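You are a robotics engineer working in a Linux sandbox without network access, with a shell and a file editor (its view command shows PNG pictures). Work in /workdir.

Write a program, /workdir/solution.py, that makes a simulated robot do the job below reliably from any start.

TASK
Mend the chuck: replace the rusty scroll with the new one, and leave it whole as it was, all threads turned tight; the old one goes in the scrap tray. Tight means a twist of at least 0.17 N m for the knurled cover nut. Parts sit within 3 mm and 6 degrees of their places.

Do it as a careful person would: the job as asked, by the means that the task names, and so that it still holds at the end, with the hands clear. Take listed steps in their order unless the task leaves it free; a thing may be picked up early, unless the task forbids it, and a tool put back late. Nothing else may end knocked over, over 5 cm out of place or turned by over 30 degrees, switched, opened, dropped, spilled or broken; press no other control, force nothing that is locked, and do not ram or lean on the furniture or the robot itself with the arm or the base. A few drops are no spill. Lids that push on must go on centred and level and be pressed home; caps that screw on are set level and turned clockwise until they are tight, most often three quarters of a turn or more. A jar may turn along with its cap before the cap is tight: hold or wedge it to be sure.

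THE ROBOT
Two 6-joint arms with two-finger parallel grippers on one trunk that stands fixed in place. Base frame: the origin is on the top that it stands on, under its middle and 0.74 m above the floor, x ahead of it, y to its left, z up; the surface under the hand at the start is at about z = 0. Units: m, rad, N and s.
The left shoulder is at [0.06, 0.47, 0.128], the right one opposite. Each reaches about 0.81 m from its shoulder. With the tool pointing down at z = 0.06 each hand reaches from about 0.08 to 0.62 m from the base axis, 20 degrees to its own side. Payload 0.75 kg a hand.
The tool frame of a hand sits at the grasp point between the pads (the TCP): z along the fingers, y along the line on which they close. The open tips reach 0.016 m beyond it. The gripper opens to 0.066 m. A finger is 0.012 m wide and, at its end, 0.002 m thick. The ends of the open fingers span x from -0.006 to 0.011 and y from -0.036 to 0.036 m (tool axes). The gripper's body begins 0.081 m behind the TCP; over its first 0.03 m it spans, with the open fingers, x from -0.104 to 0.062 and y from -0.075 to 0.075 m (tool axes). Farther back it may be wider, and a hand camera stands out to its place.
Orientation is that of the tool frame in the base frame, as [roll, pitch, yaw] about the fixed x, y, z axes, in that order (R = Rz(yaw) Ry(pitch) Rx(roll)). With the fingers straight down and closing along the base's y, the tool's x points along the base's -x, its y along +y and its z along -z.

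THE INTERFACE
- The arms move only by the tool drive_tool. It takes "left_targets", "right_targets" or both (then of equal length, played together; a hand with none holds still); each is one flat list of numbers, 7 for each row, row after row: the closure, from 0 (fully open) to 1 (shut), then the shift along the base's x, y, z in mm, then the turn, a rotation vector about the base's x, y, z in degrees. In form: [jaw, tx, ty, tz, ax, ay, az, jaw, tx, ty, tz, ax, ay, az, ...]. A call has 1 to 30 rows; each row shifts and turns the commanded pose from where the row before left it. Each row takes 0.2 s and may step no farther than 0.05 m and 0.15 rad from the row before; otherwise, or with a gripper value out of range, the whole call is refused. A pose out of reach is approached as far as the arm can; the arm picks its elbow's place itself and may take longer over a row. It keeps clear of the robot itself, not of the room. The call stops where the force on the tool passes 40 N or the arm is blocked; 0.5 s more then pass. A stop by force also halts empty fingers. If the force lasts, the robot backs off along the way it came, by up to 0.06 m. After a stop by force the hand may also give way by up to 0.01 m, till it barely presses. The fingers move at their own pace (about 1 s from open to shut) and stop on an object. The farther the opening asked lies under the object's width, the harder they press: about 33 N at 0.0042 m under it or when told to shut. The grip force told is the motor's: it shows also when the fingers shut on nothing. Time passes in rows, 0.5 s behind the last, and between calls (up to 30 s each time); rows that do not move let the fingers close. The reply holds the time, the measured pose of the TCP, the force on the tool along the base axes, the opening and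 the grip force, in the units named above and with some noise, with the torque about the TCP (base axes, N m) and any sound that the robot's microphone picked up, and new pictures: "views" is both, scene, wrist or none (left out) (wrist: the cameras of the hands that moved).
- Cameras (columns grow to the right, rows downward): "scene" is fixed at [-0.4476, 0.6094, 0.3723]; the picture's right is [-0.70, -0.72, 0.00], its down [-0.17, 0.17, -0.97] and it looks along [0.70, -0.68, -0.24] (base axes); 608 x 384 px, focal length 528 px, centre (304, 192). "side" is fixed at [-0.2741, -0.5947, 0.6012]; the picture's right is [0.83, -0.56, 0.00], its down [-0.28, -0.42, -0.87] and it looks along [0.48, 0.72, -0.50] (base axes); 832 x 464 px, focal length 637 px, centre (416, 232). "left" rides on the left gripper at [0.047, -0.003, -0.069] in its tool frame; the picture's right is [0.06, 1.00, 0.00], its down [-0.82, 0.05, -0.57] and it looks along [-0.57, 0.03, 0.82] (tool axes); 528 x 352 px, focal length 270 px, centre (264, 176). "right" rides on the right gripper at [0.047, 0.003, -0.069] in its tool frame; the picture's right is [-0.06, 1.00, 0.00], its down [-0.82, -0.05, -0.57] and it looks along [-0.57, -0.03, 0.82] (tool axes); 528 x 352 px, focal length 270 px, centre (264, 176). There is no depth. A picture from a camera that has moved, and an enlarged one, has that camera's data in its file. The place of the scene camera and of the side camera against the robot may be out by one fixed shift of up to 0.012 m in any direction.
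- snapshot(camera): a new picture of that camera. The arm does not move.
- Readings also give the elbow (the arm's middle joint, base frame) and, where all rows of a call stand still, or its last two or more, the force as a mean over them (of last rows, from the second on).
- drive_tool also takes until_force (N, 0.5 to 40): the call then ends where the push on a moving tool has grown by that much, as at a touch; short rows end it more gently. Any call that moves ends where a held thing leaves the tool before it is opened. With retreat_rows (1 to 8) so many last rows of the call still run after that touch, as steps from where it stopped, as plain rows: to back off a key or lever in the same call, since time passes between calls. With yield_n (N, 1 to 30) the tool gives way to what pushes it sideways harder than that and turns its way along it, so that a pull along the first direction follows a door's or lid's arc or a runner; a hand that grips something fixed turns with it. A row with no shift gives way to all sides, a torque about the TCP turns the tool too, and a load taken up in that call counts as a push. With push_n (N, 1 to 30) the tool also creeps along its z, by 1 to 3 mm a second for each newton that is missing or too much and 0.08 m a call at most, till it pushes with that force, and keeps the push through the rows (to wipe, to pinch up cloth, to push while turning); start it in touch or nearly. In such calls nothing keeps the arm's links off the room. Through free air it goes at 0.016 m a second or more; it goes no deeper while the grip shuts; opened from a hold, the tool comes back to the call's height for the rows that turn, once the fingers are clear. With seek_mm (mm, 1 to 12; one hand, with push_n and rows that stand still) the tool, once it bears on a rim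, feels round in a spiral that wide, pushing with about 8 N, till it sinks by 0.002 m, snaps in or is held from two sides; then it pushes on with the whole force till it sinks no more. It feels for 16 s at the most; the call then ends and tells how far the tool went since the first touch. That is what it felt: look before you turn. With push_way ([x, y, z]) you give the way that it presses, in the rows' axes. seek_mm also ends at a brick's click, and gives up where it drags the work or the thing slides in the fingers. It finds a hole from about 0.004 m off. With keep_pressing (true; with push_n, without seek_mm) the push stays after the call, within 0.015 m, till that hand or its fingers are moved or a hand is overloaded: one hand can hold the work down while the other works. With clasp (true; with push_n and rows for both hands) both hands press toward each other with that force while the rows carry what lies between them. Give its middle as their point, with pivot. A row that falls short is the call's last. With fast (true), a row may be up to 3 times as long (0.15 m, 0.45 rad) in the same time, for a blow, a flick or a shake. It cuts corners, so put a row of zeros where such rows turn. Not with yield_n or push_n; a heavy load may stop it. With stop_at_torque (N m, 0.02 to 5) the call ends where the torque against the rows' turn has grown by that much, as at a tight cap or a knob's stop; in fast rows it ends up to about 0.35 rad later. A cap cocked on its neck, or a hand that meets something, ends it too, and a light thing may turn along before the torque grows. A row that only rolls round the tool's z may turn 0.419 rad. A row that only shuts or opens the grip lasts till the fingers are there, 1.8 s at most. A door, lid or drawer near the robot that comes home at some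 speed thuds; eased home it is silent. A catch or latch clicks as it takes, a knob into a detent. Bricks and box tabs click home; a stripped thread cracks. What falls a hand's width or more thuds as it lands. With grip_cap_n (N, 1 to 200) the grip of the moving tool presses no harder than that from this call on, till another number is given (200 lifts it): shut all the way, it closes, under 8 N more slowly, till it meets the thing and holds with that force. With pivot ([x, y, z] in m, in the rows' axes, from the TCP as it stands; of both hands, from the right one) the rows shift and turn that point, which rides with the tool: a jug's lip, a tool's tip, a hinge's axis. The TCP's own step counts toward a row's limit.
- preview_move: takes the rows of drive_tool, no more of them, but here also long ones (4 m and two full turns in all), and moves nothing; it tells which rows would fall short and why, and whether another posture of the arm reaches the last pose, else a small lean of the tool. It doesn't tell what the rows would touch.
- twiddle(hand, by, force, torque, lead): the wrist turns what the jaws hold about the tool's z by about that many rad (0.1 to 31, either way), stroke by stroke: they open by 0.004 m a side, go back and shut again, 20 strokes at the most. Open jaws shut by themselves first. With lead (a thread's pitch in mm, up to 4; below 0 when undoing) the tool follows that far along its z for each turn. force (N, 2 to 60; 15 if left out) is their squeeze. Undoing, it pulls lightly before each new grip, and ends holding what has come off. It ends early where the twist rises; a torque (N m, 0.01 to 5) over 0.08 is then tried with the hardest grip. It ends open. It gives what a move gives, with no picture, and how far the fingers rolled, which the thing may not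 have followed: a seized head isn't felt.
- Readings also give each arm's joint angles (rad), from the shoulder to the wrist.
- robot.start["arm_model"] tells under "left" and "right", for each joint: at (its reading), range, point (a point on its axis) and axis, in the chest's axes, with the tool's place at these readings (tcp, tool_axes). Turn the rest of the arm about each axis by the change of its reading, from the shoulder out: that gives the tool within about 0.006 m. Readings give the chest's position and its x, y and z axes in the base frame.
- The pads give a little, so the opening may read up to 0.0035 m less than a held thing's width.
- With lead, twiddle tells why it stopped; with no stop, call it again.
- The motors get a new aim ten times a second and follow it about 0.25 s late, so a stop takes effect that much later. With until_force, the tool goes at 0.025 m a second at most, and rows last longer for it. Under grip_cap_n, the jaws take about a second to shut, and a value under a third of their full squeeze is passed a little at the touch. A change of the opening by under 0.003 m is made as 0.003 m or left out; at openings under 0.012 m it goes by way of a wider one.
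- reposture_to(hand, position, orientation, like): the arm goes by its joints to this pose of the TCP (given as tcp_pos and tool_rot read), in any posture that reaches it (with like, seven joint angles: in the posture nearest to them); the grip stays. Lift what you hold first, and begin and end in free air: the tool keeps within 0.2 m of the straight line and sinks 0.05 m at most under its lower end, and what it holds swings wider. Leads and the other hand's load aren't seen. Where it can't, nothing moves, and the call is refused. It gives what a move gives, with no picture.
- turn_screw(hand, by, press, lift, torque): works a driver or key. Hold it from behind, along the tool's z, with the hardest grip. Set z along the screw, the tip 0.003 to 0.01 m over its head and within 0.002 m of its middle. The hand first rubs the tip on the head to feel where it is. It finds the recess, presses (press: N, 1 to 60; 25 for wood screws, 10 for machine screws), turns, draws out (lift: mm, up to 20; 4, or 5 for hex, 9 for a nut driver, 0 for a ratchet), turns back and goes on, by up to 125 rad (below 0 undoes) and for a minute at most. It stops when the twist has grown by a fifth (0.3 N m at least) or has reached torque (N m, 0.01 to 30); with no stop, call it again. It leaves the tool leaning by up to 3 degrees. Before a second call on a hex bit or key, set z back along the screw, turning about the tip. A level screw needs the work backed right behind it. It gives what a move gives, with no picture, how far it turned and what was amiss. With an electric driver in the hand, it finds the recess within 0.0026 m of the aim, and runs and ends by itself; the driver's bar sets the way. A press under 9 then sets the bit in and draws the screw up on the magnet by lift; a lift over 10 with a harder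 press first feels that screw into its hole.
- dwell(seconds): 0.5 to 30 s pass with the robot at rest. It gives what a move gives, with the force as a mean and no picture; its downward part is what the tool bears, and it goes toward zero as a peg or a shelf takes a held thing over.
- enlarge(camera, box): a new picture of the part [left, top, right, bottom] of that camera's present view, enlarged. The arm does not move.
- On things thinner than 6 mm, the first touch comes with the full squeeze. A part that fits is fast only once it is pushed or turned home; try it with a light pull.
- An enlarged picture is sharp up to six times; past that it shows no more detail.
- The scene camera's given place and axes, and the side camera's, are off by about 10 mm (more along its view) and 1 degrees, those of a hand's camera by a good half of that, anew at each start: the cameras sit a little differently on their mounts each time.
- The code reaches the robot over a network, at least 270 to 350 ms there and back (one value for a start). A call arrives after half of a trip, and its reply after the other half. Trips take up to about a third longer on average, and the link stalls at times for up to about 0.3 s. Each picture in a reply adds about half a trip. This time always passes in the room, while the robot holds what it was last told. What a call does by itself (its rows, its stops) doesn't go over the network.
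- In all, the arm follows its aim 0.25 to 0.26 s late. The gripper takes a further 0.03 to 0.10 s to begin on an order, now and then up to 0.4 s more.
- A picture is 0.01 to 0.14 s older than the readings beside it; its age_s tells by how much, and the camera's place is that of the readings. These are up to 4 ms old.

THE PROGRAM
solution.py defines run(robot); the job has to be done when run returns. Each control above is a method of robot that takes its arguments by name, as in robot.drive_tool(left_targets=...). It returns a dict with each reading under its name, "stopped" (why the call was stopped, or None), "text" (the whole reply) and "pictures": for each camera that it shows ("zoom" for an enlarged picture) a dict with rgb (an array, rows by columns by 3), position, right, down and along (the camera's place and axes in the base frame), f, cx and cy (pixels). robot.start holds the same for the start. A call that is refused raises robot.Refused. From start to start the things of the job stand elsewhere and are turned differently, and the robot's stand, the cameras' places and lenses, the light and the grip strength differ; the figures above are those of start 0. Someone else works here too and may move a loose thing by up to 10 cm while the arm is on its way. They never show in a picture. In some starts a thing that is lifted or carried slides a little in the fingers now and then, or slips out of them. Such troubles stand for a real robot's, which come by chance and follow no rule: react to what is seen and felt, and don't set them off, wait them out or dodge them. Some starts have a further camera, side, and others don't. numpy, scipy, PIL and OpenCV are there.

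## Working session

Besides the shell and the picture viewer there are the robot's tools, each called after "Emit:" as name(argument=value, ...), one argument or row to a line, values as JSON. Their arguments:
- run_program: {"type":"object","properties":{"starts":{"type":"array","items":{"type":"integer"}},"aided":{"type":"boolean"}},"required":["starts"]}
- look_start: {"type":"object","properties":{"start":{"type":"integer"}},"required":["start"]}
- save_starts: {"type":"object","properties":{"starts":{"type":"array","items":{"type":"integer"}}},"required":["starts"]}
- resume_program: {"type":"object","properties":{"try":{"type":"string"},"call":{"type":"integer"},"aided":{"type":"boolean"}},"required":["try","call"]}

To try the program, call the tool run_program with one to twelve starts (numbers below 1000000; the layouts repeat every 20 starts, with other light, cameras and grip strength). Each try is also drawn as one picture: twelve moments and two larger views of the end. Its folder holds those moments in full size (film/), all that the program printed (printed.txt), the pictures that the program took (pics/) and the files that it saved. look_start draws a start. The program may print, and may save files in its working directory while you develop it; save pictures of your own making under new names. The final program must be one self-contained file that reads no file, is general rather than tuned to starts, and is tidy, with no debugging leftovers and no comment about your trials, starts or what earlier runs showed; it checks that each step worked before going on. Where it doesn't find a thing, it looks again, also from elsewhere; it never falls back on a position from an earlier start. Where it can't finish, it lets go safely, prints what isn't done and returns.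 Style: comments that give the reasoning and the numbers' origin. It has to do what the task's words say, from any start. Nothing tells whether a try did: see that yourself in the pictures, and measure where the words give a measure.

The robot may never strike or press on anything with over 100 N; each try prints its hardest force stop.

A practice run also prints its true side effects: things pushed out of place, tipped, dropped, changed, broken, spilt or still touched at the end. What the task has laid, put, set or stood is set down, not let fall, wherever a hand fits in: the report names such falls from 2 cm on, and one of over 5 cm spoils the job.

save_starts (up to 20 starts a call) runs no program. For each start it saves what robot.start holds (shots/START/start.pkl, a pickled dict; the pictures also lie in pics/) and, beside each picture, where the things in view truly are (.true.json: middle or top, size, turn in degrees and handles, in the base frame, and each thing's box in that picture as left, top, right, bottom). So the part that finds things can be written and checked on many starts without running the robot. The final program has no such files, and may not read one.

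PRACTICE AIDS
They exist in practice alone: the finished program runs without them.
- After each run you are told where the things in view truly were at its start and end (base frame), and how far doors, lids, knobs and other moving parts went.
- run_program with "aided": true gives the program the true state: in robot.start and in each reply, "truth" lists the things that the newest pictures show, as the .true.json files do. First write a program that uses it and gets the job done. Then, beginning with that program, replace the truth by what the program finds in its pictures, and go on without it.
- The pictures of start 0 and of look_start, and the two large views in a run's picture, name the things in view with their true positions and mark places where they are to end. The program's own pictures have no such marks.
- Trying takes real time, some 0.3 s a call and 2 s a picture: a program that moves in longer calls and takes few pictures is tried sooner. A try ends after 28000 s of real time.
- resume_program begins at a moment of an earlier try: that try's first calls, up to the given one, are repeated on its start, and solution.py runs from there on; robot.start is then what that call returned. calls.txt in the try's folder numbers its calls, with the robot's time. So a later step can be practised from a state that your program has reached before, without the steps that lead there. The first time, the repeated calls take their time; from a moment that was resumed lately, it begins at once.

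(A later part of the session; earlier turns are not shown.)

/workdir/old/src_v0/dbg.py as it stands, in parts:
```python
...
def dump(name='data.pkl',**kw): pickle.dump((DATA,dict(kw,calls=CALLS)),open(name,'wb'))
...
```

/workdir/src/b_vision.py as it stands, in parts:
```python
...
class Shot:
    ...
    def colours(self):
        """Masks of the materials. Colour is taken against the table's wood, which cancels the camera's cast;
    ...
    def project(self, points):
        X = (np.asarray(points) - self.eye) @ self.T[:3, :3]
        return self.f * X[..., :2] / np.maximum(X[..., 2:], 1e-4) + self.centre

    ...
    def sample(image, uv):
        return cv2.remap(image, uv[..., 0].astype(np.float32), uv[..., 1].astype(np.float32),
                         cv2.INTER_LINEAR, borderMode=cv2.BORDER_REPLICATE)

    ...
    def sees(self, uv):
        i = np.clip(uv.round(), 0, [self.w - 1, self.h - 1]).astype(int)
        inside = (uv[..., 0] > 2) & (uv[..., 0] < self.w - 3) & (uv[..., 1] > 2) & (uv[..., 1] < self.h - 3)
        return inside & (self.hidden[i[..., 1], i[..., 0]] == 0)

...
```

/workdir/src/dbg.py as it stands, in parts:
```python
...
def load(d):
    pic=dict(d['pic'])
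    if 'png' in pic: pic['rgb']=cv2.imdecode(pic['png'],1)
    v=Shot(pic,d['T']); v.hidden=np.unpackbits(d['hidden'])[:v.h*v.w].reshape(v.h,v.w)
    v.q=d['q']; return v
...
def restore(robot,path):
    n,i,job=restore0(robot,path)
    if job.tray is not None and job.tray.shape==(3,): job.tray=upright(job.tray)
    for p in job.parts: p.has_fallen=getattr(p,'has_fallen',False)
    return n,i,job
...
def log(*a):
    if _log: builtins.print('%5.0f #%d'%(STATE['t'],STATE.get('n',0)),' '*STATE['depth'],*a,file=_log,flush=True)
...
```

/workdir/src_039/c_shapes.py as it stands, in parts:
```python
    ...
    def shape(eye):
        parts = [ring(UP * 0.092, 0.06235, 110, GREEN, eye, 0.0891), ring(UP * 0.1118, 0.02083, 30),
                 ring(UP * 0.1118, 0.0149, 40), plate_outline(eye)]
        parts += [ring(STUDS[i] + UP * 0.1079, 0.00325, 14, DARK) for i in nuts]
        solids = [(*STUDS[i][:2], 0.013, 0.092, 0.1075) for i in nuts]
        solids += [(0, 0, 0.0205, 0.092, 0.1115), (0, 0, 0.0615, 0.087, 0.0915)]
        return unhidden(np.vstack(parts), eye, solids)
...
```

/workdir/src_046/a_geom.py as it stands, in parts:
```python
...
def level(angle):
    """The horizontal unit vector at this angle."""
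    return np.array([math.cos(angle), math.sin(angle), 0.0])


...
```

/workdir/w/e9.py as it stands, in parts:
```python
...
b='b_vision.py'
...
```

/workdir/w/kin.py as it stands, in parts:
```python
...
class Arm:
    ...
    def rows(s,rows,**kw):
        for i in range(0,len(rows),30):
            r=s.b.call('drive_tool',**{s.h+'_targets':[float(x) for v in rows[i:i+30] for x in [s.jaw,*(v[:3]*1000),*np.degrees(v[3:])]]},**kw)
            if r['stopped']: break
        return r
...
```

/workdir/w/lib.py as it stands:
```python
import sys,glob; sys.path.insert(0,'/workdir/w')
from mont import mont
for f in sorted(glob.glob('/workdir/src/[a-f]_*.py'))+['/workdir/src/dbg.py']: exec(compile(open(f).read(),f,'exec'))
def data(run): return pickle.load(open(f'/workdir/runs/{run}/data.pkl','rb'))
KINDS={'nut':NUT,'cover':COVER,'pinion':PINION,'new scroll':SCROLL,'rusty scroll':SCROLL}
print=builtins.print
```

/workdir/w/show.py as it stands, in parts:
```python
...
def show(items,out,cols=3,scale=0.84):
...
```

Emit:
run_program(
  starts=[540,541,544,545,546,547,552,555,556,557],
  aided=true,
)

```text
start 540: the program ran to its end; ended at 390 s after 195 calls; force stops 0; side effects: none; picture: runs/048_start540/film.png
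truly, at the start (base frame, m): new scroll middle [0.262, -0.243, 0.016], turned 164.0 degrees; green back cover middle [0.17, 0.0, 0.1], turned -90.0 degrees; bevel pinion middle [0.226, 0.0, 0.077], turned 89.0 degrees; bevel pinion middle [0.142, 0.049, 0.077], turned -150.0 degrees; bevel pinion middle [0.142, -0.049, 0.077], turned 151.0 degrees; knurled cover nut middle [0.198, -0.048, 0.1], turned -90.0 degrees; knurled cover nut middle [0.198, 0.048, 0.1], turned -90.0 degrees; knurled cover nut middle [0.114, 0.0, 0.1], turned -90.0 degrees; scrap top [0.2, 0.28, 0.004], turned -90.0 degrees; leaflet middle [0.44, -0.061, 0.133], turned -91.0 degrees; scrap tray middle [0.2, 0.28, 0.016], turned -90.0 degrees
truly, at the end (base frame, m): new scroll middle [0.262, -0.243, 0.016], turned 164.0 degrees; green back cover middle [0.17, 0.0, 0.1], turned -90.0 degrees; bevel pinion middle [0.226, 0.0, 0.077], turned 89.0 degrees; bevel pinion middle [0.142, 0.049, 0.077], turned -150.0 degrees; bevel pinion middle [0.142, -0.049, 0.077], turned 151.0 degrees; knurled cover nut middle [0.198, -0.048, 0.1], turned -90.0 degrees; knurled cover nut middle [0.198, 0.048, 0.106], turned 17.0 degrees; knurled cover nut middle [0.114, 0.0, 0.1], turned -90.0 degrees; scrap top [0.2, 0.28, 0.004], turned -90.0 degrees; scrap tray middle [0.2, 0.28, 0.016], turned -90.0 degrees; box of nitrile gloves middle [0.53, 0.48, 0.033], turned -85.0 degrees; lid middle [0.55, -0.56, 0.153], turned -90.0 degrees; penetrating oil can middle [0.55, -0.56, 0.081], turned -90.0 degrees; leaflet middle [0.44, -0.061, 0.133], turned -91.0 degrees
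GIVEUP in 2 take off the first nut : there is no room to put the first nut down

start 541: the program ran to its end; ended at 1182 s after 697 calls; force stops 0; side effects: none; picture: runs/048_start541/film.png
truly, at the start (base frame, m): new scroll middle [0.202, -0.231, 0.016], turned -36.0 degrees; green back cover middle [0.17, 0.0, 0.1], turned -90.0 degrees; bevel pinion middle [0.226, 0.0, 0.077], turned 89.0 degrees; bevel pinion middle [0.142, 0.049, 0.077], turned -150.0 degrees; bevel pinion middle [0.142, -0.049, 0.077], turned 151.0 degrees; knurled cover nut middle [0.198, -0.048, 0.1], turned -90.0 degrees; knurled cover nut middle [0.198, 0.048, 0.1], turned -90.0 degrees; knurled cover nut middle [0.114, 0.0, 0.1], turned -90.0 degrees; scrap top [0.2, 0.28, 0.004], turned -90.0 degrees; leaflet middle [0.476, 0.022, 0.133], turned -77.0 degrees; scrap tray middle [0.2, 0.28, 0.016], turned -90.0 degrees
truly, at the end (base frame, m): new scroll middle [0.202, -0.231, 0.016], turned -36.0 degrees; green back cover middle [0.056, -0.223, 0.012], turned -88.0 degrees; bevel pinion middle [0.353, -0.129, 0.009], turned 28.0 degrees; bevel pinion middle [0.307, -0.2, 0.009], turned -174.0 degrees; bevel pinion middle [0.299, -0.29, 0.009], turned 86.0 degrees; knurled cover nut middle [0.233, -0.136, 0.008], turned -7.0 degrees; knurled cover nut middle [0.299, -0.089, 0.008], turned -126.0 degrees; knurled cover nut middle [0.089, -0.125, 0.008], turned 105.0 degrees; rusty scroll middle [0.198, 0.272, 0.02], turned 132.0 degrees; scrap top [0.202, 0.28, 0.004], turned -91.0 degrees; scrap tray middle [0.202, 0.28, 0.016], turned -91.0 degrees; lid middle [0.55, -0.56, 0.153], turned -90.0 degrees; box of nitrile gloves middle [0.53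, 0.48, 0.033], turned -85.0 degrees; penetrating oil can middle [0.55, -0.56, 0.081], turned -90.0 degrees
The rusty scroll slipped out of the fingers; looking for it.
DONE 738s real, 36 cpu

start 544: the program ran to its end; ended at 1138 s after 624 calls; force stops 0; side effects: none; picture: runs/048_start544/film.png
truly, at the start (base frame, m): new scroll middle [0.233, -0.188, 0.016], turned 141.0 degrees; green back cover middle [0.17, -0.05, 0.1], turned -90.0 degrees; bevel pinion middle [0.226, -0.05, 0.077], turned 89.0 degrees; bevel pinion middle [0.142, -0.001, 0.077], turned -150.0 degrees; bevel pinion middle [0.142, -0.099, 0.077], turned 151.0 degrees; knurled cover nut middle [0.198, -0.098, 0.1], turned -90.0 degrees; knurled cover nut middle [0.198, -0.002, 0.1], turned -90.0 degrees; knurled cover nut middle [0.114, -0.05, 0.1], turned -90.0 degrees; scrap top [0.2, 0.23, 0.004], turned -90.0 degrees; leaflet middle [0.459, -0.068, 0.133], turned -80.0 degrees; scrap tray middle [0.2, 0.23, 0.016], turned -90.0 degrees
truly, at the end (base frame, m): new scroll middle [0.186, -0.235, 0.016], turned 147.0 degrees; green back cover middle [0.048, -0.243, 0.012], turned -84.0 degrees; bevel pinion middle [0.325, -0.184, 0.009], turned 26.0 degrees; bevel pinion middle [0.29, -0.256, 0.009], turned 178.0 degrees; bevel pinion middle [0.23, -0.324, 0.009], turned -72.0 degrees; knurled cover nut middle [0.255, -0.176, 0.008], turned -11.0 degrees; knurled cover nut middle [0.312, -0.113, 0.008], turned 55.0 degrees; knurled cover nut middle [0.047, -0.139, 0.008], turned 84.0 degrees; rusty scroll middle [0.17, -0.021, 0.111], turned -94.0 degrees; scrap top [0.2, 0.23, 0.004], turned -90.0 degrees; scrap tray middle [0.2, 0.23, 0.016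], turned -90.0 degrees; box of nitrile gloves middle [0.53, 0.43, 0.033], turned -85.0 degrees; lid middle [0.55, -0.61, 0.153], turned -90.0 degrees; leaflet middle [0.459, -0.068, 0.133], turned -80.0 degrees; penetrating oil can middle [0.55, -0.61, 0.081], turned -90.0 degrees
The rusty scroll slipped out of the fingers; looking for it.
GIVEUP in 9 put the rusty scroll in the scrap tray : the rusty scroll is not in sight

start 545: the program ran to its end; ended at 1163 s after 681 calls; force stops 0; side effects: none; picture: runs/048_start545/film.png
truly, at the start (base frame, m): new scroll middle [0.256, -0.43, 0.016], turned -180.0 degrees; green back cover middle [0.17, -0.1, 0.1], turned -90.0 degrees; bevel pinion middle [0.226, -0.1, 0.077], turned 89.0 degrees; bevel pinion middle [0.142, -0.051, 0.077], turned -150.0 degrees; bevel pinion middle [0.142, -0.149, 0.077], turned 151.0 degrees; knurled cover nut middle [0.198, -0.148, 0.1], turned -90.0 degrees; knurled cover nut middle [0.198, -0.052, 0.1], turned -90.0 degrees; knurled cover nut middle [0.115, -0.1, 0.1], turned -90.0 degrees; scrap top [0.2, 0.18, 0.004], turned -90.0 degrees; box of nitrile gloves middle [0.53, 0.38, 0.033], turned -85.0 degrees; leaflet middle [0.449, -0.125, 0.133], turned -87.0 degrees; lid middle [0.55, -0.66, 0.153], turned -90.0 degrees
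truly, at the end (base frame, m): new scroll middle [0.256, -0.43, 0.016], turned -180.0 degrees; green back cover middle [0.398, -0.459, 0.012], turned -177.0 degrees; bevel pinion middle [0.29, -0.217, 0.009], turned 88.0 degrees; bevel pinion middle [0.067, -0.228, 0.009], turned -133.0 degrees; bevel pinion middle [0.146, -0.269, 0.009], turned 116.0 degrees; knurled cover nut middle [0.217, -0.244, 0.008], turned -10.0 degrees; knurled cover nut middle [0.312, -0.153, 0.008], turned 56.0 degrees; knurled cover nut middle [0.033, -0.166, 0.008], turned 15.0 degrees; rusty scroll middle [0.197, 0.189, 0.02], turned -80.0 degrees; scrap top [0.199, 0.188, 0.004], turned -91.0 degrees; scrap tray middle [0.199, 0.188, 0.016], turned -91.0 degrees; leaflet middle [0.449, -0.125, 0.133], turned -87.0 degrees; box of nitrile gloves middle [0.53, 0.38, 0.033], turned -85.0 degrees; lid middle [0.55, -0.66, 0.153], turned -90.0 degrees
The rusty scroll slipped out of the fingers; looking for it.
DONE 690s real, 36 cpu

start 546: the program ran to its end; ended at 1074 s after 632 calls; force stops 0; side effects: sc scrap was pushed out of place; picture: runs/048_start546/film.png
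truly, at the start (base frame, m): new scroll middle [0.197, -0.258, 0.016], turned -77.0 degrees; green back cover middle [0.17, -0.05, 0.1], turned -90.0 degrees; bevel pinion middle [0.226, -0.05, 0.077], turned 89.0 degrees; bevel pinion middle [0.142, -0.001, 0.077], turned -150.0 degrees; bevel pinion middle [0.142, -0.099, 0.077], turned 151.0 degrees; knurled cover nut middle [0.198, -0.098, 0.1], turned -90.0 degrees; knurled cover nut middle [0.198, -0.002, 0.1], turned -90.0 degrees; knurled cover nut middle [0.114, -0.05, 0.1], turned -90.0 degrees; scrap top [0.2, 0.23, 0.004], turned -90.0 degrees; leaflet middle [0.457, -0.157, 0.133], turned -109.0 degrees; scrap tray middle [0.2, 0.23, 0.016], turned -90.0 degrees
truly, at the end (base frame, m): new scroll middle [0.197, -0.258, 0.016], turned -77.0 degrees; green back cover middle [0.06, -0.258, 0.012], turned -59.0 degrees; bevel pinion middle [0.246, -0.35, 0.009], turned 11.0 degrees; bevel pinion middle [0.293, -0.423, 0.009], turned -123.0 degrees; bevel pinion middle [0.283, -0.511, 0.009], turned 70.0 degrees; knurled cover nut middle [0.254, -0.175, 0.008], turned -7.0 degrees; knurled cover nut middle [0.312, -0.104, 0.008], turned -127.0 degrees; knurled cover nut middle [0.056, -0.153, 0.008], turned 86.0 degrees; rusty scroll middle [0.246, 0.264, 0.02], turned -89.0 degrees; scrap top [0.246, 0.264, 0.004], turned -109.0 degrees; scrap tray middle [0.246, 0.264, 0.016], turned -109.0 degrees; box of nitrile gloves middle [0.53, 0.43, 0.033], turned -85.0 degrees; leaflet middle [0.457, -0.157, 0.133], turned -109.0 degrees
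The rusty scroll slipped out of the fingers; looking for it.
GIVEUP in 9 put the rusty scroll in the scrap tray : the scrap tray is not in sight

start 547: the program ran to its end; ended at 1069 s after 621 calls; force stops 0; side effects: none; picture: runs/048_start547/film.png
truly, at the start (base frame, m): new scroll middle [0.143, -0.202, 0.016], turned 15.0 degrees; green back cover middle [0.17, 0.0, 0.1], turned -90.0 degrees; bevel pinion middle [0.226, 0.0, 0.077], turned 89.0 degrees; bevel pinion middle [0.142, 0.049, 0.077], turned -150.0 degrees; bevel pinion middle [0.142, -0.049, 0.077], turned 151.0 degrees; knurled cover nut middle [0.198, -0.048, 0.1], turned -90.0 degrees; knurled cover nut middle [0.198, 0.048, 0.1], turned -90.0 degrees; knurled cover nut middle [0.114, 0.0, 0.1], turned -90.0 degrees; scrap top [0.2, 0.28, 0.004], turned -90.0 degrees; leaflet middle [0.42, -0.051, 0.133], turned -93.0 degrees; scrap tray middle [0.2, 0.28, 0.016], turned -90.0 degrees; box of nitrile gloves middle [0.53, 0.48, 0.033], turned -85.0 degrees
truly, at the end (base frame, m): new scroll middle [0.143, -0.202, 0.016], turned 15.0 degrees; green back cover middle [0.24, -0.304, 0.012], turned -136.0 degrees; bevel pinion middle [0.034, -0.216, 0.009], turned 131.0 degrees; bevel pinion middle [0.349, -0.366, 0.009], turned -73.0 degrees; bevel pinion middle [0.274, -0.421, 0.009], turned 60.0 degrees; knurled cover nut middle [0.269, -0.169, 0.008], turned -14.0 degrees; knurled cover nut middle [0.222, -0.142, 0.008], turned 62.0 degrees; knurled cover nut middle [0.044, -0.142, 0.008], turned -46.0 degrees; rusty scroll middle [0.169, 0.03, 0.111], turned -92.0 degrees; scrap top [0.2, 0.28, 0.004], turned -90.0 degrees; scrap tray middle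 [0.2, 0.28, 0.016], turned -90.0 degrees; lid middle [0.55, -0.56, 0.153], turned -90.0 degrees; box of nitrile gloves middle [0.53, 0.48, 0.033], turned -85.0 degrees; penetrating oil can middle [0.55, -0.56, 0.081], turned -90.0 degrees; leaflet middle [0.42, -0.051, 0.133], turned -93.0 degrees
The rusty scroll slipped out of the fingers; looking for it.
GIVEUP in 9 put the rusty scroll in the scrap tray : the rusty scroll is not in sight

start 552: the program ran to its end; ended at 1098 s after 625 calls; force stops 0; side effects: sc scrap was pushed out of place; picture: runs/048_start552/film.png
truly, at the start (base frame, m): new scroll middle [0.16, -0.34, 0.016], turned 170.0 degrees; green back cover middle [0.12, -0.1, 0.1], turned -90.0 degrees; bevel pinion middle [0.176, -0.1, 0.077], turned 89.0 degrees; bevel pinion middle [0.092, -0.051, 0.077], turned -150.0 degrees; bevel pinion middle [0.092, -0.149, 0.077], turned 151.0 degrees; knurled cover nut middle [0.148, -0.148, 0.1], turned -90.0 degrees; knurled cover nut middle [0.148, -0.052, 0.1], turned -90.0 degrees; knurled cover nut middle [0.065, -0.1, 0.1], turned -90.0 degrees; scrap top [0.15, 0.18, 0.004], turned -90.0 degrees; box of nitrile gloves middle [0.48, 0.38, 0.033], turned -85.0 degrees; leaflet middle [0.351, -0.187, 0.133], turned -95.0 degrees; lid middle [0.5, -0.66, 0.153], turned -90.0 degrees
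truly, at the end (base frame, m): new scroll middle [0.16, -0.34, 0.016], turned 170.0 degrees; green back cover middle [0.241, -0.499, 0.012], turned -160.0 degrees; bevel pinion middle [-0.01, -0.196, 0.009], turned 171.0 degrees; bevel pinion middle [-0.006, -0.275, 0.009], turned -83.0 degrees; bevel pinion middle [0.352, -0.512, 0.009], turned 66.0 degrees; knurled cover nut middle [0.096, -0.249, 0.008], turned -46.0 degrees; knurled cover nut middle [0.169, -0.243, 0.008], turned 68.0 degrees; knurled cover nut middle [0.042, -0.231, 0.008], turned -82.0 degrees; rusty scroll middle [0.213, 0.238, 0.02], turned -65.0 degrees; scrap top [0.21, 0.24, 0.004], turned -64.0 degrees; leaflet middle [0.351, -0.187, 0.133], turned -95.0 degrees; box of nitrile gloves middle [0.48, 0.38, 0.033], turned -85.0 degrees; scrap tray middle [0.21, 0.24, 0.016], turned -64.0 degrees
The rusty scroll slipped out of the fingers; looking for it.
GIVEUP in 9 put the rusty scroll in the scrap tray : the scrap tray is not in sight

start 555: the program ran to its end; ended at 1223 s after 728 calls; force stops 0; side effects: sc scrap was pushed out of place; picture: runs/048_start555/film.png
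truly, at the start (base frame, m): new scroll middle [0.244, -0.27, 0.016], turned 144.0 degrees; green back cover middle [0.17, -0.1, 0.1], turned -90.0 degrees; bevel pinion middle [0.226, -0.1, 0.077], turned 89.0 degrees; bevel pinion middle [0.142, -0.051, 0.077], turned -150.0 degrees; bevel pinion middle [0.142, -0.149, 0.077], turned 151.0 degrees; knurled cover nut middle [0.198, -0.148, 0.1], turned -90.0 degrees; knurled cover nut middle [0.198, -0.052, 0.1], turned -90.0 degrees; knurled cover nut middle [0.114, -0.1, 0.1], turned -90.0 degrees; scrap top [0.2, 0.18, 0.004], turned -90.0 degrees; leaflet middle [0.434, -0.15, 0.133], turned -89.0 degrees; box of nitrile gloves middle [0.53, 0.38, 0.033], turned -85.0 degrees; scrap tray middle [0.2, 0.18, 0.016], turned -90.0 degrees
truly, at the end (base frame, m): new scroll middle [0.244, -0.27, 0.016], turned 144.0 degrees; green back cover middle [0.268, -0.414, 0.012], turned -135.0 degrees; bevel pinion middle [0.082, -0.241, 0.009], turned 117.0 degrees; bevel pinion middle [0.371, -0.48, 0.009], turned -109.0 degrees; bevel pinion middle [0.45, -0.512, 0.009], turned -88.0 degrees; knurled cover nut middle [0.152, -0.251, 0.008], turned -23.0 degrees; knurled cover nut middle [0.299, -0.19, 0.008], turned 57.0 degrees; knurled cover nut middle [0.042, -0.181, 0.008], turned 17.0 degrees; rusty scroll middle [0.246, 0.277, 0.02], turned -26.0 degrees; scrap top [0.246, 0.276, 0.004], turned -63.0 degrees; scrap tray middle [0.246, 0.276, 0.016], turned -63.0 degrees; leaflet middle [0.434, -0.15, 0.133], turned -89.0 degrees; box of nitrile gloves middle [0.53, 0.38, 0.033], turned -85.0 degrees; lid middle [0.55, -0.66, 0.153], turned -90.0 degrees
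The rusty scroll slipped out of the fingers; looking for it.
The rusty scroll slipped out of the fingers; looking for it.
The rusty scroll slipped out of the fingers; looking for it.
GIVEUP in 9 put the rusty scroll in the scrap tray : the scrap tray is not in sight

start 556: the program ran to its end; ended at 763 s after 439 calls; force stops 0; side effects: none; picture: runs/048_start556/film.png
truly, at the start (base frame, m): new scroll middle [0.223, -0.261, 0.016], turned -87.0 degrees; green back cover middle [0.17, -0.05, 0.1], turned -90.0 degrees; bevel pinion middle [0.226, -0.05, 0.077], turned 89.0 degrees; bevel pinion middle [0.142, -0.001, 0.077], turned -150.0 degrees; bevel pinion middle [0.142, -0.099, 0.077], turned 151.0 degrees; knurled cover nut middle [0.198, -0.098, 0.1], turned -90.0 degrees; knurled cover nut middle [0.198, -0.002, 0.1], turned -90.0 degrees; knurled cover nut middle [0.115, -0.05, 0.1], turned -90.0 degrees; scrap top [0.2, 0.23, 0.004], turned -90.0 degrees; leaflet middle [0.439, -0.027, 0.133], turned -102.0 degrees; scrap tray middle [0.2, 0.23, 0.016], turned -90.0 degrees
truly, at the end (base frame, m): new scroll middle [0.223, -0.261, 0.016], turned -87.0 degrees; green back cover middle [0.169, -0.049, 0.1], turned -90.0 degrees; bevel pinion middle [0.226, -0.05, 0.077], turned 89.0 degrees; bevel pinion middle [0.142, -0.001, 0.077], turned -150.0 degrees; bevel pinion middle [0.142, -0.099, 0.077], turned 151.0 degrees; knurled cover nut middle [0.254, -0.177, 0.008], turned -10.0 degrees; knurled cover nut middle [0.158, -0.203, 0.008], turned -62.0 degrees; knurled cover nut middle [0.07, -0.163, 0.008], turned -52.0 degrees; scrap top [0.2, 0.23, 0.004], turned -90.0 degrees; scrap tray middle [0.2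, 0.23, 0.016], turned -90.0 degrees; box of nitrile gloves middle [0.53, 0.43, 0.033], turned -85.0 degrees; lid middle [0.55, -0.61, 0.153], turned -90.0 degrees; penetrating oil can middle [0.55, -0.61, 0.081], turned -90.0 degrees; leaflet middle [0.439, -0.027, 0.133], turned -102.0 degrees
GIVEUP in 5 take off the cover : there is no room to put the cover down

start 557: the program ran to its end; ended at 991 s after 572 calls; force stops 2, the hardest at 40 N; side effects: none; picture: runs/048_start557/film.png
truly, at the start (base frame, m): new scroll middle [0.094, -0.259, 0.016], turned 82.0 degrees; green back cover middle [0.17, -0.1, 0.1], turned -90.0 degrees; bevel pinion middle [0.226, -0.1, 0.077], turned 89.0 degrees; bevel pinion middle [0.142, -0.051, 0.077], turned -150.0 degrees; bevel pinion middle [0.142, -0.149, 0.077], turned 151.0 degrees; knurled cover nut middle [0.198, -0.148, 0.1], turned -90.0 degrees; knurled cover nut middle [0.198, -0.052, 0.1], turned -90.0 degrees; knurled cover nut middle [0.115, -0.1, 0.1], turned -90.0 degrees; scrap top [0.2, 0.18, 0.004], turned -90.0 degrees; leaflet middle [0.447, -0.114, 0.133], turned -93.0 degrees; box of nitrile gloves middle [0.53, 0.38, 0.033], turned -85.0 degrees; scrap tray middle [0.2, 0.18, 0.016], turned -90.0 degrees
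truly, at the end (base frame, m): new scroll middle [0.094, -0.259, 0.016], turned 82.0 degrees; green back cover middle [0.223, -0.335, 0.012], turned -110.0 degrees; bevel pinion middle [0.326, -0.399, 0.009], turned 51.0 degrees; bevel pinion middle [0.274, -0.463, 0.009], turned 169.0 degrees; bevel pinion middle [0.359, -0.478, 0.009], turned 49.0 degrees; knurled cover nut middle [0.245, -0.23, 0.008], turned 175.0 degrees; knurled cover nut middle [0.309, -0.167, 0.008], turned 54.0 degrees; knurled cover nut middle [0.029, -0.154, 0.008], turned -42.0 degrees; rusty scroll middle [0.164, -0.089, 0.104], turned -94.0 degrees; scrap top [0.2, 0.18, 0.004], turned -90.0 degrees; scrap tray middle [0.2, 0.18, 0.016], turned -90.0 degrees; leaflet middle [0.447, -0.114, 0.133], turned -93.0 degrees; box of nitrile gloves middle [0.53, 0.38, 0.033], turned -85.0 degrees; lid middle [0.55, -0.66, 0.153], turned -90.0 degrees
GIVEUP in 9 put the rusty scroll in the scrap tray : the left arm is held up on its way
```

```bash
cd /workdir && cut -c1-170 runs/048_start540/log.txt | tail -32; echo; cut -c1-170 runs/048_start556/log.txt | awk 'NR<26' ; tail -12 runs/048_start556/log.txt | cut -c1-170
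```

```text
   12 #5  sight_fingers right n1 pic-1 s0.96/148
   12 #6   add_sighting right pic0 s0.82/255 was [ 0.   0.   1.2  1.8  4.7 -0.1]
   22 #10  sight_fingers right n2 pic0 s1.00/135
   22 #11  sight_chuck FAIL pic1 s0.26/231
   31 #15  sight_fingers right n3 pic1 s1.00/148
   31 #16  sight_chuck FAIL nofit
   38 #18  sight_chuck FAIL nofit
   43 #20   add_sighting right pic4 s0.89/213 was [-11.6   0.6   2.3   0.7   1.1   0.2]
   52 #23  sight_chuck FAIL pic5 s0.00/0
   58 #25   add_sighting right pic6 s0.70/230 was [-3.  -2.   2.3 -0.4 -0.1  0.4]
   63 #27   add_sighting right pic7 s0.77/226 was [ 1.  -1.6  0.7 -0.7 -0.2 -0.1]
   68 #29   add_sighting right pic8 s0.74/238 was [ 2.1 -2.6 -0.5 -0.4 -0.3  0. ]
   73 #31  sight_chuck FAIL pic9 s0.69/232
   76 #33   add_sighting right pic10 s0.79/198 was [ 0.6  1.1  0.1 -0.3 -0.2  0. ]
  142 #59  inspect new scroll ok pic18 s0.93/167 [259.1 -235.8 1.8 y-0 t0.8] true [ 262 -243   16] y164 t0 d[4.5 6.5 1.2]
  142 #59  errors [ 3.8  2.2 -2.3 -5.  -0.7  2.6] [ 4.5 -7.6  3.   0.3  0.6  0.6] [-4.   1.2  3.4] [155.0 7.2 0.0 y3 t0.0]
  142 #59  == 1 find the scrap tray cp call 59
  150 #63  sight_fingers left n1 pic18 s0.99/148
  154 #66  sight_fingers left n2 pic18 s1.00/134
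  158 #69  sight_fingers left n3 pic18 s1.00/134
  162 #71   add_sighting left pic19 s0.86/257 was [33.6 -7.7 -6.2  0.  -1.1 -1. ]
  166 #73   add_sighting left pic20 s0.82/191 was [-11.1  -0.4   7.5   0.9  -0.5   0.2]
  171 #75   add_sighting left pic21 s0.85/214 was [-1.2  2.3  0.2  0.5  0.   0.2]
  177 #77   add_sighting left pic22 s0.84/230 was [ 0.8 -0.3 -0.7  0.1  0.1 -0. ]
  182 #79   add_sighting left pic23 s0.87/181 was [ 1.5 -2.8  0.5  0.4 -0.3  0.3]
  187 #81  find_tray [172.0 288.0 0.0 y3 t0.0] true [200 280  16] y-90 t0
  193 #82  errors [-3.4  0.6 -1.9  1.6  1.1 -2.2] [-7.3 -1.8  0.8 -0.2  0.1  0.1] [-39.5   5.3  -2.8] [155.0 7.2 0.0 y3 t0.0]
  193 #82  == 2 take off the first nut cp call 82
  222 #94   stroke -0.5->0.50  Tz -0.09 e[-0.4 -0.1 20.5] F[ 1.  8. -0.]
  361 #180    measure_held pic25 s0.66/79 rel [-2.1 -0.  23. ] -0.4 [181.2 56.4 125.7 y3 t1.2] true [198  49 136] y18 t1
  361 #180  GIVEUP in 2 take off the first nut : there is no room to put the first nut down
  374 #191  touch e F[ 2.3  8.  10.1]

    0 #0  == 0 find the chuck and the new scroll cp call 0
   12 #5  sight_fingers right n1 pic-1 s0.95/148
   12 #6   add_sighting right pic0 s0.94/252 was [ 0.   0.  -3.2 -0.7 -2.7 -0. ]
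   24 #10  sight_fingers right n2 pic0 s1.00/130
   24 #11  sight_chuck FAIL pic1 s0.97/124
   32 #15  sight_fingers right n3 pic1 s1.00/148
   32 #16  sight_chuck FAIL nofit
   39 #18   add_sighting right pic3 s0.91/262 was [ 6.4  1.8  2.1  0.1 -0.4  0. ]
   44 #20   add_sighting right pic4 s0.96/174 was [ 0.   0.3 -0.2  0.  -0.1 -0.1]
   52 #22  sight_chuck FAIL pic5 s0.00/0
   58 #24   add_sighting right pic6 s0.87/219 was [ 0.7 -0.7 -0.7 -0.  -0.3  0. ]
   63 #26   add_sighting right pic7 s0.92/211 was [ 0.5 -0.5 -0.2  0.1 -0.1 -0.1]
   68 #28   add_sighting right pic8 s0.91/231 was [ 0.8 -0.5 -0.3  0.  -0.2 -0.1]
   72 #30   add_sighting right pic9 s0.91/234 was [ 0.3  0.1  0.1  0.1 -0.1  0. ]
   75 #32   add_sighting right pic10 s0.89/188 was [ 0.6  0.2 -0.1  0.  -0.1  0. ]
   84 #35  inspect new scroll ok pic11 s0.82/162 [224.7 -259.8 -0.3 y-0 t0.2] true [ 223 -261   16] y-87 t0 d[ 0.7  0.2 -0.5]
   84 #35  errors [-1.5 -0.2 -0.1  2.8  0.8 -1. ] [-6.9 -0.1  5.1  0.5  0.1  0.5] [1.3 0.9 0.4] [172.8 -48.0 -0.0 y-1 t0.0]
   84 #35  == 1 find the scrap tray cp call 35
   92 #39  sight_fingers left n1 pic11 s1.00/148
   96 #42  sight_fingers left n2 pic11 s1.00/148
  100 #45  sight_fingers left n3 pic11 s1.00/148
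  104 #47   add_sighting left pic12 s0.89/255 was [-17.6 -12.6   0.   -0.8   0.8  -1.2]
  109 #49   add_sighting left pic13 s0.91/218 was [ 4.8  0.8 -0.5 -0.2 -0.2  0.1]
  113 #51   add_sighting left pic14 s0.90/217 was [-0.5 -0.   0.   0.1  0.   0.1]
  120 #53   add_sighting left pic15 s0.86/230 was [ 0.9 -0.5  0.6 -0.3 -0.1 -0. ]
  522 #289   release strain [ 1.  6.  0.  0. -4. -1.] relax [0.  0.1 0. ] open [-0.1 -0.4 -0.2]
  522 #289  == 4 take off the third nut cp call 289
  552 #307   stroke -0.5->0.50  Tz -0.11 e[ 0.3  0.3 21.4] F[-1. -2. -3.]
  687 #384    measure_held pic23 s0.71/75 rel [-0.5 -0.2 19.5] 0.6 [200.0 -96.2 121.7 y-1 t0.8] true [198 -98 131] y22 t1
  687 #384  free_spot [256.0 -175.9 0.1 y-33 t0.5]
  692 #386   measure_held pic24 s0.64/75 rel [ 0.2 -0.2 18.9] -0.7 [256.5 -173.7 28.5 y-33 t1.8] true [ 254 -175   37] y-10 t1
  702 #395   touch e[ 0.6 -0.1 -0.5] F[ 1.  -1.  14.2]
  709 #400   release strain [ 5.  1.  1. -1. -6.  0.] relax [0.1 0.2 0. ] open [-0.2 -0.5 -0.7]
  709 #400  == 5 take off the cover cp call 400
  736 #419    measure_held pic25 s0.91/140 rel [ 2.8 -0.  22.4] 0.1 [172.3 -48.0 123.4 y-1 t0.2] true [169 -50 136] y-90 t0
  736 #419  GIVEUP in 5 take off the cover : there is no room to put the cover down
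  754 #436  touch e F[-0.3  0.8 13.5]
```

```bash
cd /workdir && cat > w/t_map.py <<'E'
exec(open('/workdir/w/lib.py').read())
ims=[]
for run in sys.argv[1:]:
    D,x=data(run); b=x['bare']; h=x['heights']
    im=np.dstack([np.clip(h/0.27,0,1)*255,b*160,np.clip(h/0.05,0,1)*120]).astype(np.uint8)[:, :280][::-1,::-1]
    ims.append(cv2.resize(im,None,fx=1.58,fy=1.58,interpolation=cv2.INTER_NEAREST))
top=np.hstack(ims); rows=[top]
for run in sys.argv[1:3]:
    D,x=data(run); r=[]
    for i in (1,2,3):
        v=load(D[i]); im=v.rgb[...,::-1].copy(); im[v.colours['wood']]=(im[v.colours['wood']]*0.6+np.array([0,100,0])).astype(np.uint8); r.append(cv2.resize(im,(top.shape[1]//3,220),interpolation=cv2.INTER_AREA))
    r=np.hstack(r); rows.append(np.pad(r,((0,0),(0,top.shape[1]-r.shape[1]),(0,0))))
cv2.imwrite('/workdir/w/show.png',np.vstack(rows))
E
python3 w/t_map.py 048_start540 048_start556 046_start500
```

```text
(no output)
```

View /workdir/w/show.png

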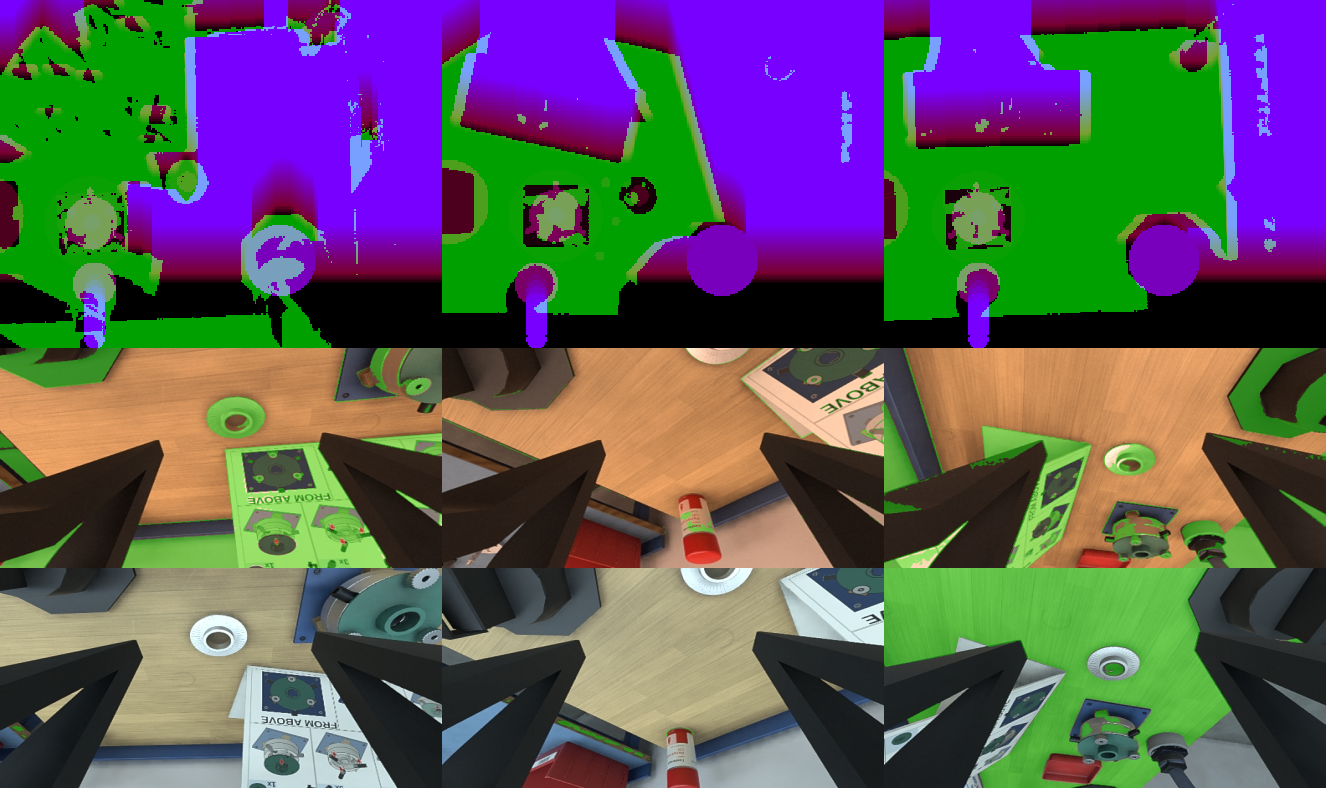

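```bash
cd /workdir && cat > w/t_cast.py <<'E'
exec(open('/workdir/w/lib.py').read())
import json
seen={}
for r in sorted(glob.glob('/workdir/runs/0[34]*_start*')):
    run=os.path.basename(r); s=int(run.split('start')[1])
    if s in seen or not os.path.exists(r+'/data.pkl') or not os.path.exists(r+'/cp_0.pkl'): continue
    try: D,x=data(run); n,i,job=restore(None,run+'/cp_2.pkl')
    except Exception as e: continue
    c=job.chuck[:3,3]; pts=np.array([c+rr*level(a) for rr in (0.122,0.13,0.138) for a in np.linspace(0,6.28,120)]); pts=pts[pts[:,0]>0.07]
    o={}
    for side in('right','left'):
        W=[]; 
        for d in [d for d in D if d['side']==side and d['tag']=='sight'][:11]:
            v=load(d); uv=v.project(pts); ok=v.sees(uv)&((pts-v.eye)@v.T[:3,2]>0.05)
            if ok.sum()<60: continue
            L=np.log(v.sample(v.img,uv[ok][None])[0]+10); W.append([np.median(L[:,0]-L[:,1]),np.median(L[:,1]-L[:,2]),np.median(L.mean(1))])
        o[side]=np.array(W)
    seen[s]=(run,o)
pickle.dump(seen,open('/workdir/w/cast.pkl','wb'))
A=np.array([np.r_[s,k=='left',np.median(W,0),np.median(abs(W-np.median(W,0)),0)] for s,(run,o) in seen.items() for k,W in o.items() if len(W)])
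print(len(A),'mean',A[:,2:5].mean(0),'sd',A[:,2:5].std(0),'mad within',A[:,5:].mean(0),'corr',np.corrcoef(A[:,2],A[:,3])[0,1])
for j in (2,3,4):
    B=A[np.argsort(A[:,j])]; print(j,[(int(b[0]),int(b[1]),round(b[2],2),round(b[3],2),round(b[4],2)) for b in np.vstack([B[:4],B[-4:]]).tolist()])
E
python3 w/t_cast.py 2>&1 | cut -c1-420; ls shots | tr '\n' ' '
```

```text
134 mean [0.1826 0.3126 4.8079] sd [0.0362 0.0337 0.0883] mad within [0.004  0.0068 0.0417] corr 0.819829078934957
2 [(556, 0, 0.04, 0.22, 4.89), (315, 1, 0.09, 0.22, 4.9), (412, 0, 0.1, 0.27, 4.83), (408, 0, 0.11, 0.26, 4.94), (209, 0, 0.24, 0.36, 4.88), (504, 0, 0.25, 0.35, 4.77), (401, 0, 0.32, 0.41, 4.82), (540, 0, 0.35, 0.42, 4.88)]
3 [(556, 0, 0.04, 0.22, 4.89), (315, 1, 0.09, 0.22, 4.9), (556, 1, 0.17, 0.25, 4.79), (315, 0, 0.12, 0.25, 4.98), (205, 0, 0.22, 0.38, 4.95), (418, 0, 0.23, 0.38, 4.9), (401, 0, 0.32, 0.41, 4.82), (540, 0, 0.35, 0.42, 4.88)]
4 [(201, 0, 0.17, 0.29, 4.44), (312, 0, 0.23, 0.36, 4.51), (203, 1, 0.2, 0.32, 4.62), (555, 0, 0.15, 0.31, 4.62), (205, 0, 0.22, 0.38, 4.95), (507, 1, 0.16, 0.27, 4.97), (315, 0, 0.12, 0.25, 4.98), (507, 0, 0.19, 0.3, 5.0)]
0 1 10 11 12 13 14 15 16 17 18 19 2 3 4 5 6 7 8 9 
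```

Emit:
save_starts(
  starts=[540,556,401,315,201,10000,10001,10002,10003,10004,10005,10006,10007,10008,10009,10010,10011,10012,10013,10014],
)

```text
shots/540: start.pkl, pics/000_scene.true.json, pics/000_right.true.json, pics/000_left.true.json, pics/000_side.true.json
shots/556: start.pkl, pics/000_scene.true.json, pics/000_right.true.json, pics/000_left.true.json, pics/000_side.true.json
shots/401: start.pkl, pics/000_scene.true.json, pics/000_right.true.json, pics/000_left.true.json, pics/000_side.true.json
shots/315: start.pkl, pics/000_scene.true.json, pics/000_right.true.json, pics/000_left.true.json, pics/000_side.true.json
shots/201: start.pkl, pics/000_scene.true.json, pics/000_right.true.json, pics/000_left.true.json, pics/000_side.true.json
shots/10000: start.pkl, pics/000_scene.true.json, pics/000_right.true.json, pics/000_left.true.json, pics/000_side.true.json
shots/10001: start.pkl, pics/000_scene.true.json, pics/000_right.true.json, pics/000_left.true.json, pics/000_side.true.json
shots/10002: start.pkl, pics/000_scene.true.json, pics/000_right.true.json, pics/000_left.true.json, pics/000_side.true.json
shots/10003: start.pkl, pics/000_scene.true.json, pics/000_right.true.json, pics/000_left.true.json, pics/000_side.true.json
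shots/10004: start.pkl, pics/000_scene.true.json, pics/000_right.true.json, pics/000_left.true.json, pics/000_side.true.json
shots/10005: start.pkl, pics/000_scene.true.json, pics/000_right.true.json, pics/000_left.true.json, pics/000_side.true.json
shots/10006: start.pkl, pics/000_scene.true.json, pics/000_right.true.json, pics/000_left.true.json, pics/000_side.true.json
shots/10007: start.pkl, pics/000_scene.true.json, pics/000_right.true.json, pics/000_left.true.json, pics/000_side.true.json
shots/10008: start.pkl, pics/000_scene.true.json, pics/000_right.true.json, pics/000_left.true.json, pics/000_side.true.json
shots/10009: start.pkl, pics/000_scene.true.json, pics/000_right.true.json, pics/000_left.true.json, pics/000_side.true.json
shots/10010: start.pkl, pics/000_scene.true.json, pics/000_right.true.json, pics/000_left.true.json, pics/000_side.true.json
shots/10011: start.pkl, pics/000_scene.true.json, pics/000_right.true.json, pics/000_left.true.json, pics/000_side.true.json
shots/10012: start.pkl, pics/000_scene.true.json, pics/000_right.true.json, pics/000_left.true.json, pics/000_side.true.json
shots/10013: start.pkl, pics/000_scene.true.json, pics/000_right.true.json, pics/000_left.true.json, pics/000_side.true.json
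shots/10014: start.pkl, pics/000_scene.true.json, pics/000_right.true.json, pics/000_left.true.json, pics/000_side.true.json
```

```bash
cd /workdir && ls runs/048_start540/pics | head -8; for s in 544 546 547 552 555 557; do echo "--- $s"; awk '/== 9 put/,0' runs/048_start$s/log.txt | grep -v -E 'release|add_sighting' | cut -c1-150 | head -24; done
```

```text
000_left.json
000_left.png
000_right.json
000_right.png
000_scene.json
000_scene.png
000_side.json
000_side.png
--- 544
  988 #551  == 9 put the rusty scroll in the scrap tray cp call 551
  998 #556  find_tray [204.0 228.0 0.0 y-0 t0.0] true [200 230  16] y-90 t0
 1033 #580    measure_held pic42 s0.74/122 rel [ 2.2  0.  30.2] -0.3 [173.9 -49.0 112.4 y-0 t0.2] true [170 -50 128] y-90 t1
 1033 #580    INJECT at r58
 1040 #583  The rusty scroll slipped out of the fingers; looking for it.
 1050 #589  find_tray [204.0 228.0 0.0 y0 t0.0] true [200 230  16] y-90 t0
 1062 #593   inspect rusty scroll FAIL pic45 s0.22/143 [185.0 44.6 0.0 y3 t0.0] true [170 -21 111] y-94 t11 d
 1132 #622  GIVEUP in 9 put the rusty scroll in the scrap tray : the rusty scroll is not in sight
--- 546
  887 #524  == 9 put the rusty scroll in the scrap tray cp call 524
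  895 #527  find_tray [168.0 232.0 0.0 y3 t0.0] true [200 230  16] y-90 t0
  925 #547    measure_held pic34 s0.69/124 rel [ 1.8  0.  29.4] -0.5 [149.9 -49.6 113.0 y2 t0.1] true [168 -53 128] y-90 t1
  925 #547    INJECT at r52
  931 #550  The rusty scroll slipped out of the fingers; looking for it.
  938 #554  find_tray [168.0 232.0 0.0 y3 t0.0] true [200 230  16] y-90 t0
  950 #558   inspect rusty scroll FAIL pic36 s0.23/167 [158.6 42.6 0.0 y5 t0.0] true [169 -17 111] y-83 t11 d
  971 #567   inspect rusty scroll ok pic39 s0.86/164 [150.6 -10.8 96.3 y-1 t11.2] true [169 -17 111] y-83 t11 d[ 0.5  0.8 -4.7]
  988 #584    measure_held pic40 s0.67/125 rel [ 4.3  0.1 31.8] -0.8 [151.0 -11.4 113.6 y-1 t11.3] true [169 -16 128] y-83 t11
  995 #586    measure_held pic41 s0.65/125 rel [ 4.3 -0.  31.7] -0.8 [170.2 229.3 183.4 y13 t1.0] true [200 226 197] y-71 t2
 1007 #596    touch e[ 0.2 -0.4  0.3] F[ 0.   2.8 13.4]
 1014 #602  RETURN to [168.0 232.0 0.0 y3 t0.0]
 1018 #604  find_tray [168.0 232.0 0.0 y3 t0.0] true [200 230  16] y-90 t0
 1018 #604  SHOVE to [218.2 269.9 0.0 y-17 t0.0]
 1020 #606  find_tray [172.0 232.0 0.0 y3 t0.0] true [200 230  16] y-90 t0
 1070 #630  GIVEUP in 9 put the rusty scroll in the scrap tray : the scrap tray is not in sight
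--- 547
  932 #556  == 9 put the rusty scroll in the scrap tray cp call 556
  940 #559  find_tray [176.0 288.0 0.0 y2 t0.0] true [200 280  16] y-90 t0
  969 #579    measure_held pic34 s0.56/127 rel [ 1.5 -0.  30. ] -0.2 [156.8 3.6 109.1 y2 t0.4] true [170  -1 125] y-90 t0
  969 #579    INJECT at r59
  976 #582  The rusty scroll slipped out of the fingers; looking for it.
  983 #586  find_tray [176.0 288.0 0.0 y2 t0.0] true [200 280  16] y-90 t0
  994 #590   inspect rusty scroll FAIL pic36 s0.24/156 [162.3 99.4 0.0 y6 t0.0] true [169  30 111] y-92 t11 d
 1063 #619  GIVEUP in 9 put the rusty scroll in the scrap tray : the rusty scroll is not in sight
--- 552
  913 #519  == 9 put the rusty scroll in the scrap tray cp call 519
  921 #522  find_tray [124.0 180.0 0.0 y1 t0.0] true [150 180  16] y-90 t0
  954 #544    measure_held pic34 s0.58/122 rel [ 7.3  0.  28.7] -6.0 [105.5 -101.7 115.8 y2 t0.4] true [ 122 -103  130] y-90 t1
  954 #544    INJECT at r66
  961 #547  The rusty scroll slipped out of the fingers; looking for it.
  968 #551  find_tray [124.0 180.0 0.0 y2 t0.0] true [150 180  16] y-90 t0
  979 #555   inspect rusty scroll FAIL pic36 s0.21/138 [114.3 8.7 0.0 y4 t0.0] true [139 -51 104] y-98 t0 d
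  993 #561   inspect rusty scroll ok pic38 s0.92/181 [121.1 -48.8 88.2 y-0 t0.5] true [139 -51 104] y-98 t0 d[ 0.5  0.8 -3.8]
 1004 #572    measure_held pic39 s0.66/137 rel [ 1.5  0.1 29.8] 0.9 [122.7 -49.1 111.4 y0 t0.3] true [140 -52 127] y-97 t1
 1010 #574    measure_held pic40 s0.63/137 rel [ 1.6  0.1 29.8] 0.8 [123.8 177.1 53.0 y6 t0.4] true [150 174  68] y-92 t1
 1022 #585    touch e[ 1.4 -1.4  0.1] F[0.8 2.6 9.6]
 1030 #591  RETURN to [124.0 180.0 0.0 y1 t0.0]
 1034 #593  find_tray [124.0 180.0 0.0 y2 t0.0] true [150 179  16] y-90 t0
 1034 #593  SHOVE to [185.2 244.5 0.0 y29 t0.0]
 1036 #595  find_tray [124.0 180.0 0.0 y2 t0.0] true [150 179  16] y-90 t0
 1093 #623  GIVEUP in 9 put the rusty scroll in the scrap tray : the scrap tray is not in sight
--- 555
  870 #525  == 9 put the rusty scroll in the scrap tray cp call 525
  878 #528  find_tray [180.0 180.0 0.0 y2 t0.0] true [200 180  16] y-90 t0
  907 #549    measure_held pic34 s0.83/114 rel [ 6.8 -0.  28.9] -9.8 [160.0 -98.2 113.4 y2 t0.5] true [ 171 -100  128] y-90 t1
  907 #549    INJECT at r70
  913 #552  The rusty scroll slipped out of the fingers; looking for it.
  920 #556  find_tray [180.0 180.0 0.0 y2 t0.0] true [200 180  16] y-90 t0
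  931 #560   inspect rusty scroll FAIL pic36 s0.30/177 [168.3 12.1 0.0 y5 t0.0] true [173 -54 112] y-91 t11 d
  944 #566   inspect rusty scroll ok pic38 s0.87/169 [163.3 -51.0 97.2 y-0 t11.7] true [173 -54 112] y-91 t11 d[-0.6  1.2 -4.1]
  958 #580    measure_held pic39 s0.72/132 rel [ 3.6 -0.2 31.9] 0.3 [164.3 -50.1 118.4 y-0 t11.9] true [174 -53 133] y-91 t11
  961 #581    STOP stopped in row 6 (left hand): the held thing left the tool; the commanded pose is now the measured one
  961 #581  The rusty scroll slipped out of the fingers; looking for it.
  970 #587  find_tray [212.0 288.0 0.0 y-35 t0.0] true [204 301  16] y-115 t0
  983 #591   inspect rusty scroll FAIL pic42 s0.31/165 [170.1 11.8 0.0 y-1 t0.0]  d
 1023 #607   inspect rusty scroll ok pic47 s0.85/175 [152.3 164.7 0.8 y-0 t0.7] true [171 163  16] y-97 t0 d[ 0.8 -0.   0.5]
 1042 #625    measure_held pic48 s0.78/131 rel [ 2.3 -0.1 31.2] 0.9 [152.2 162.2 25.1 y-0 t1.0] true [170 161  40] y-97 t1
 1045 #626    STOP stopped in row 5 (left hand): the held thing left the tool; the commanded pose is now the measured one
 1045 #626  The rusty scroll slipped out of the fingers; looking for it.
 1067 #638  find_tray [184.0 304.0 0.0 y-23 t0.0] true [204 301  16] y-115 t0
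 1081 #645   inspect rusty scroll ok pic55 s0.88/177 [154.1 162.5 1.1 y-0 t0.4] true [172 161  16] y-98 t0 d[-14.  -23.7   1.1]
 1096 #659    measure_held pic56 s0.73/125 rel [ 4.2 -0.  30.6] 0.3 [153.4 162.8 21.5 y-0 t0.2] true [171 162  37] y-98 t1
 1100 #661    measure_held pic57 s0.73/124 rel [ 4.2 -0.1 30.6] 0.1 [185.0 299.5 54.5 y20 t0.7] true [207 298  69] y-78 t1
 1111 #672    touch e[ 0.2  0.1 -0.1] F[-3.9  5.9 19.4]
 1118 #678  RETURN to [180.0 180.0 0.0 y2 t0.0]
 1123 #680  find_tray [184.0 300.0 0.0 y-23 t0.0] true [204 301  16] y-115 t0
--- 557
  930 #539  == 9 put the rusty scroll in the scrap tray cp call 539
  937 #542  find_tray [208.0 176.0 0.0 y-1 t0.0] true [200 180  16] y-90 t0
  969 #562    measure_held pic34 s0.81/113 rel [ 5.4  0.1 31.3] -6.7 [175.5 -101.0 105.9 y-1 t1.3] true [ 170 -101  121] y-90 t0
  969 #562    INJECT at r70
  971 #563    STOP stopped in row 4 (left hand): the force on the tool passed its limit at 40 N (the readings are from after the 
  976 #566    STOP stopped in row 4 (left hand): the force on the tool passed its limit at 40 N (the readings are from after the 
  977 #567  GIVEUP in 9 put the rusty scroll in the scrap tray : the left arm is held up on its way
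  979 #568  free_spot [32.0 144.0 0.0 y-103 t0.0]
  982 #569   STOP stopped in row 6 (left hand): the held thing left the tool; the commanded pose is now the measured one
```

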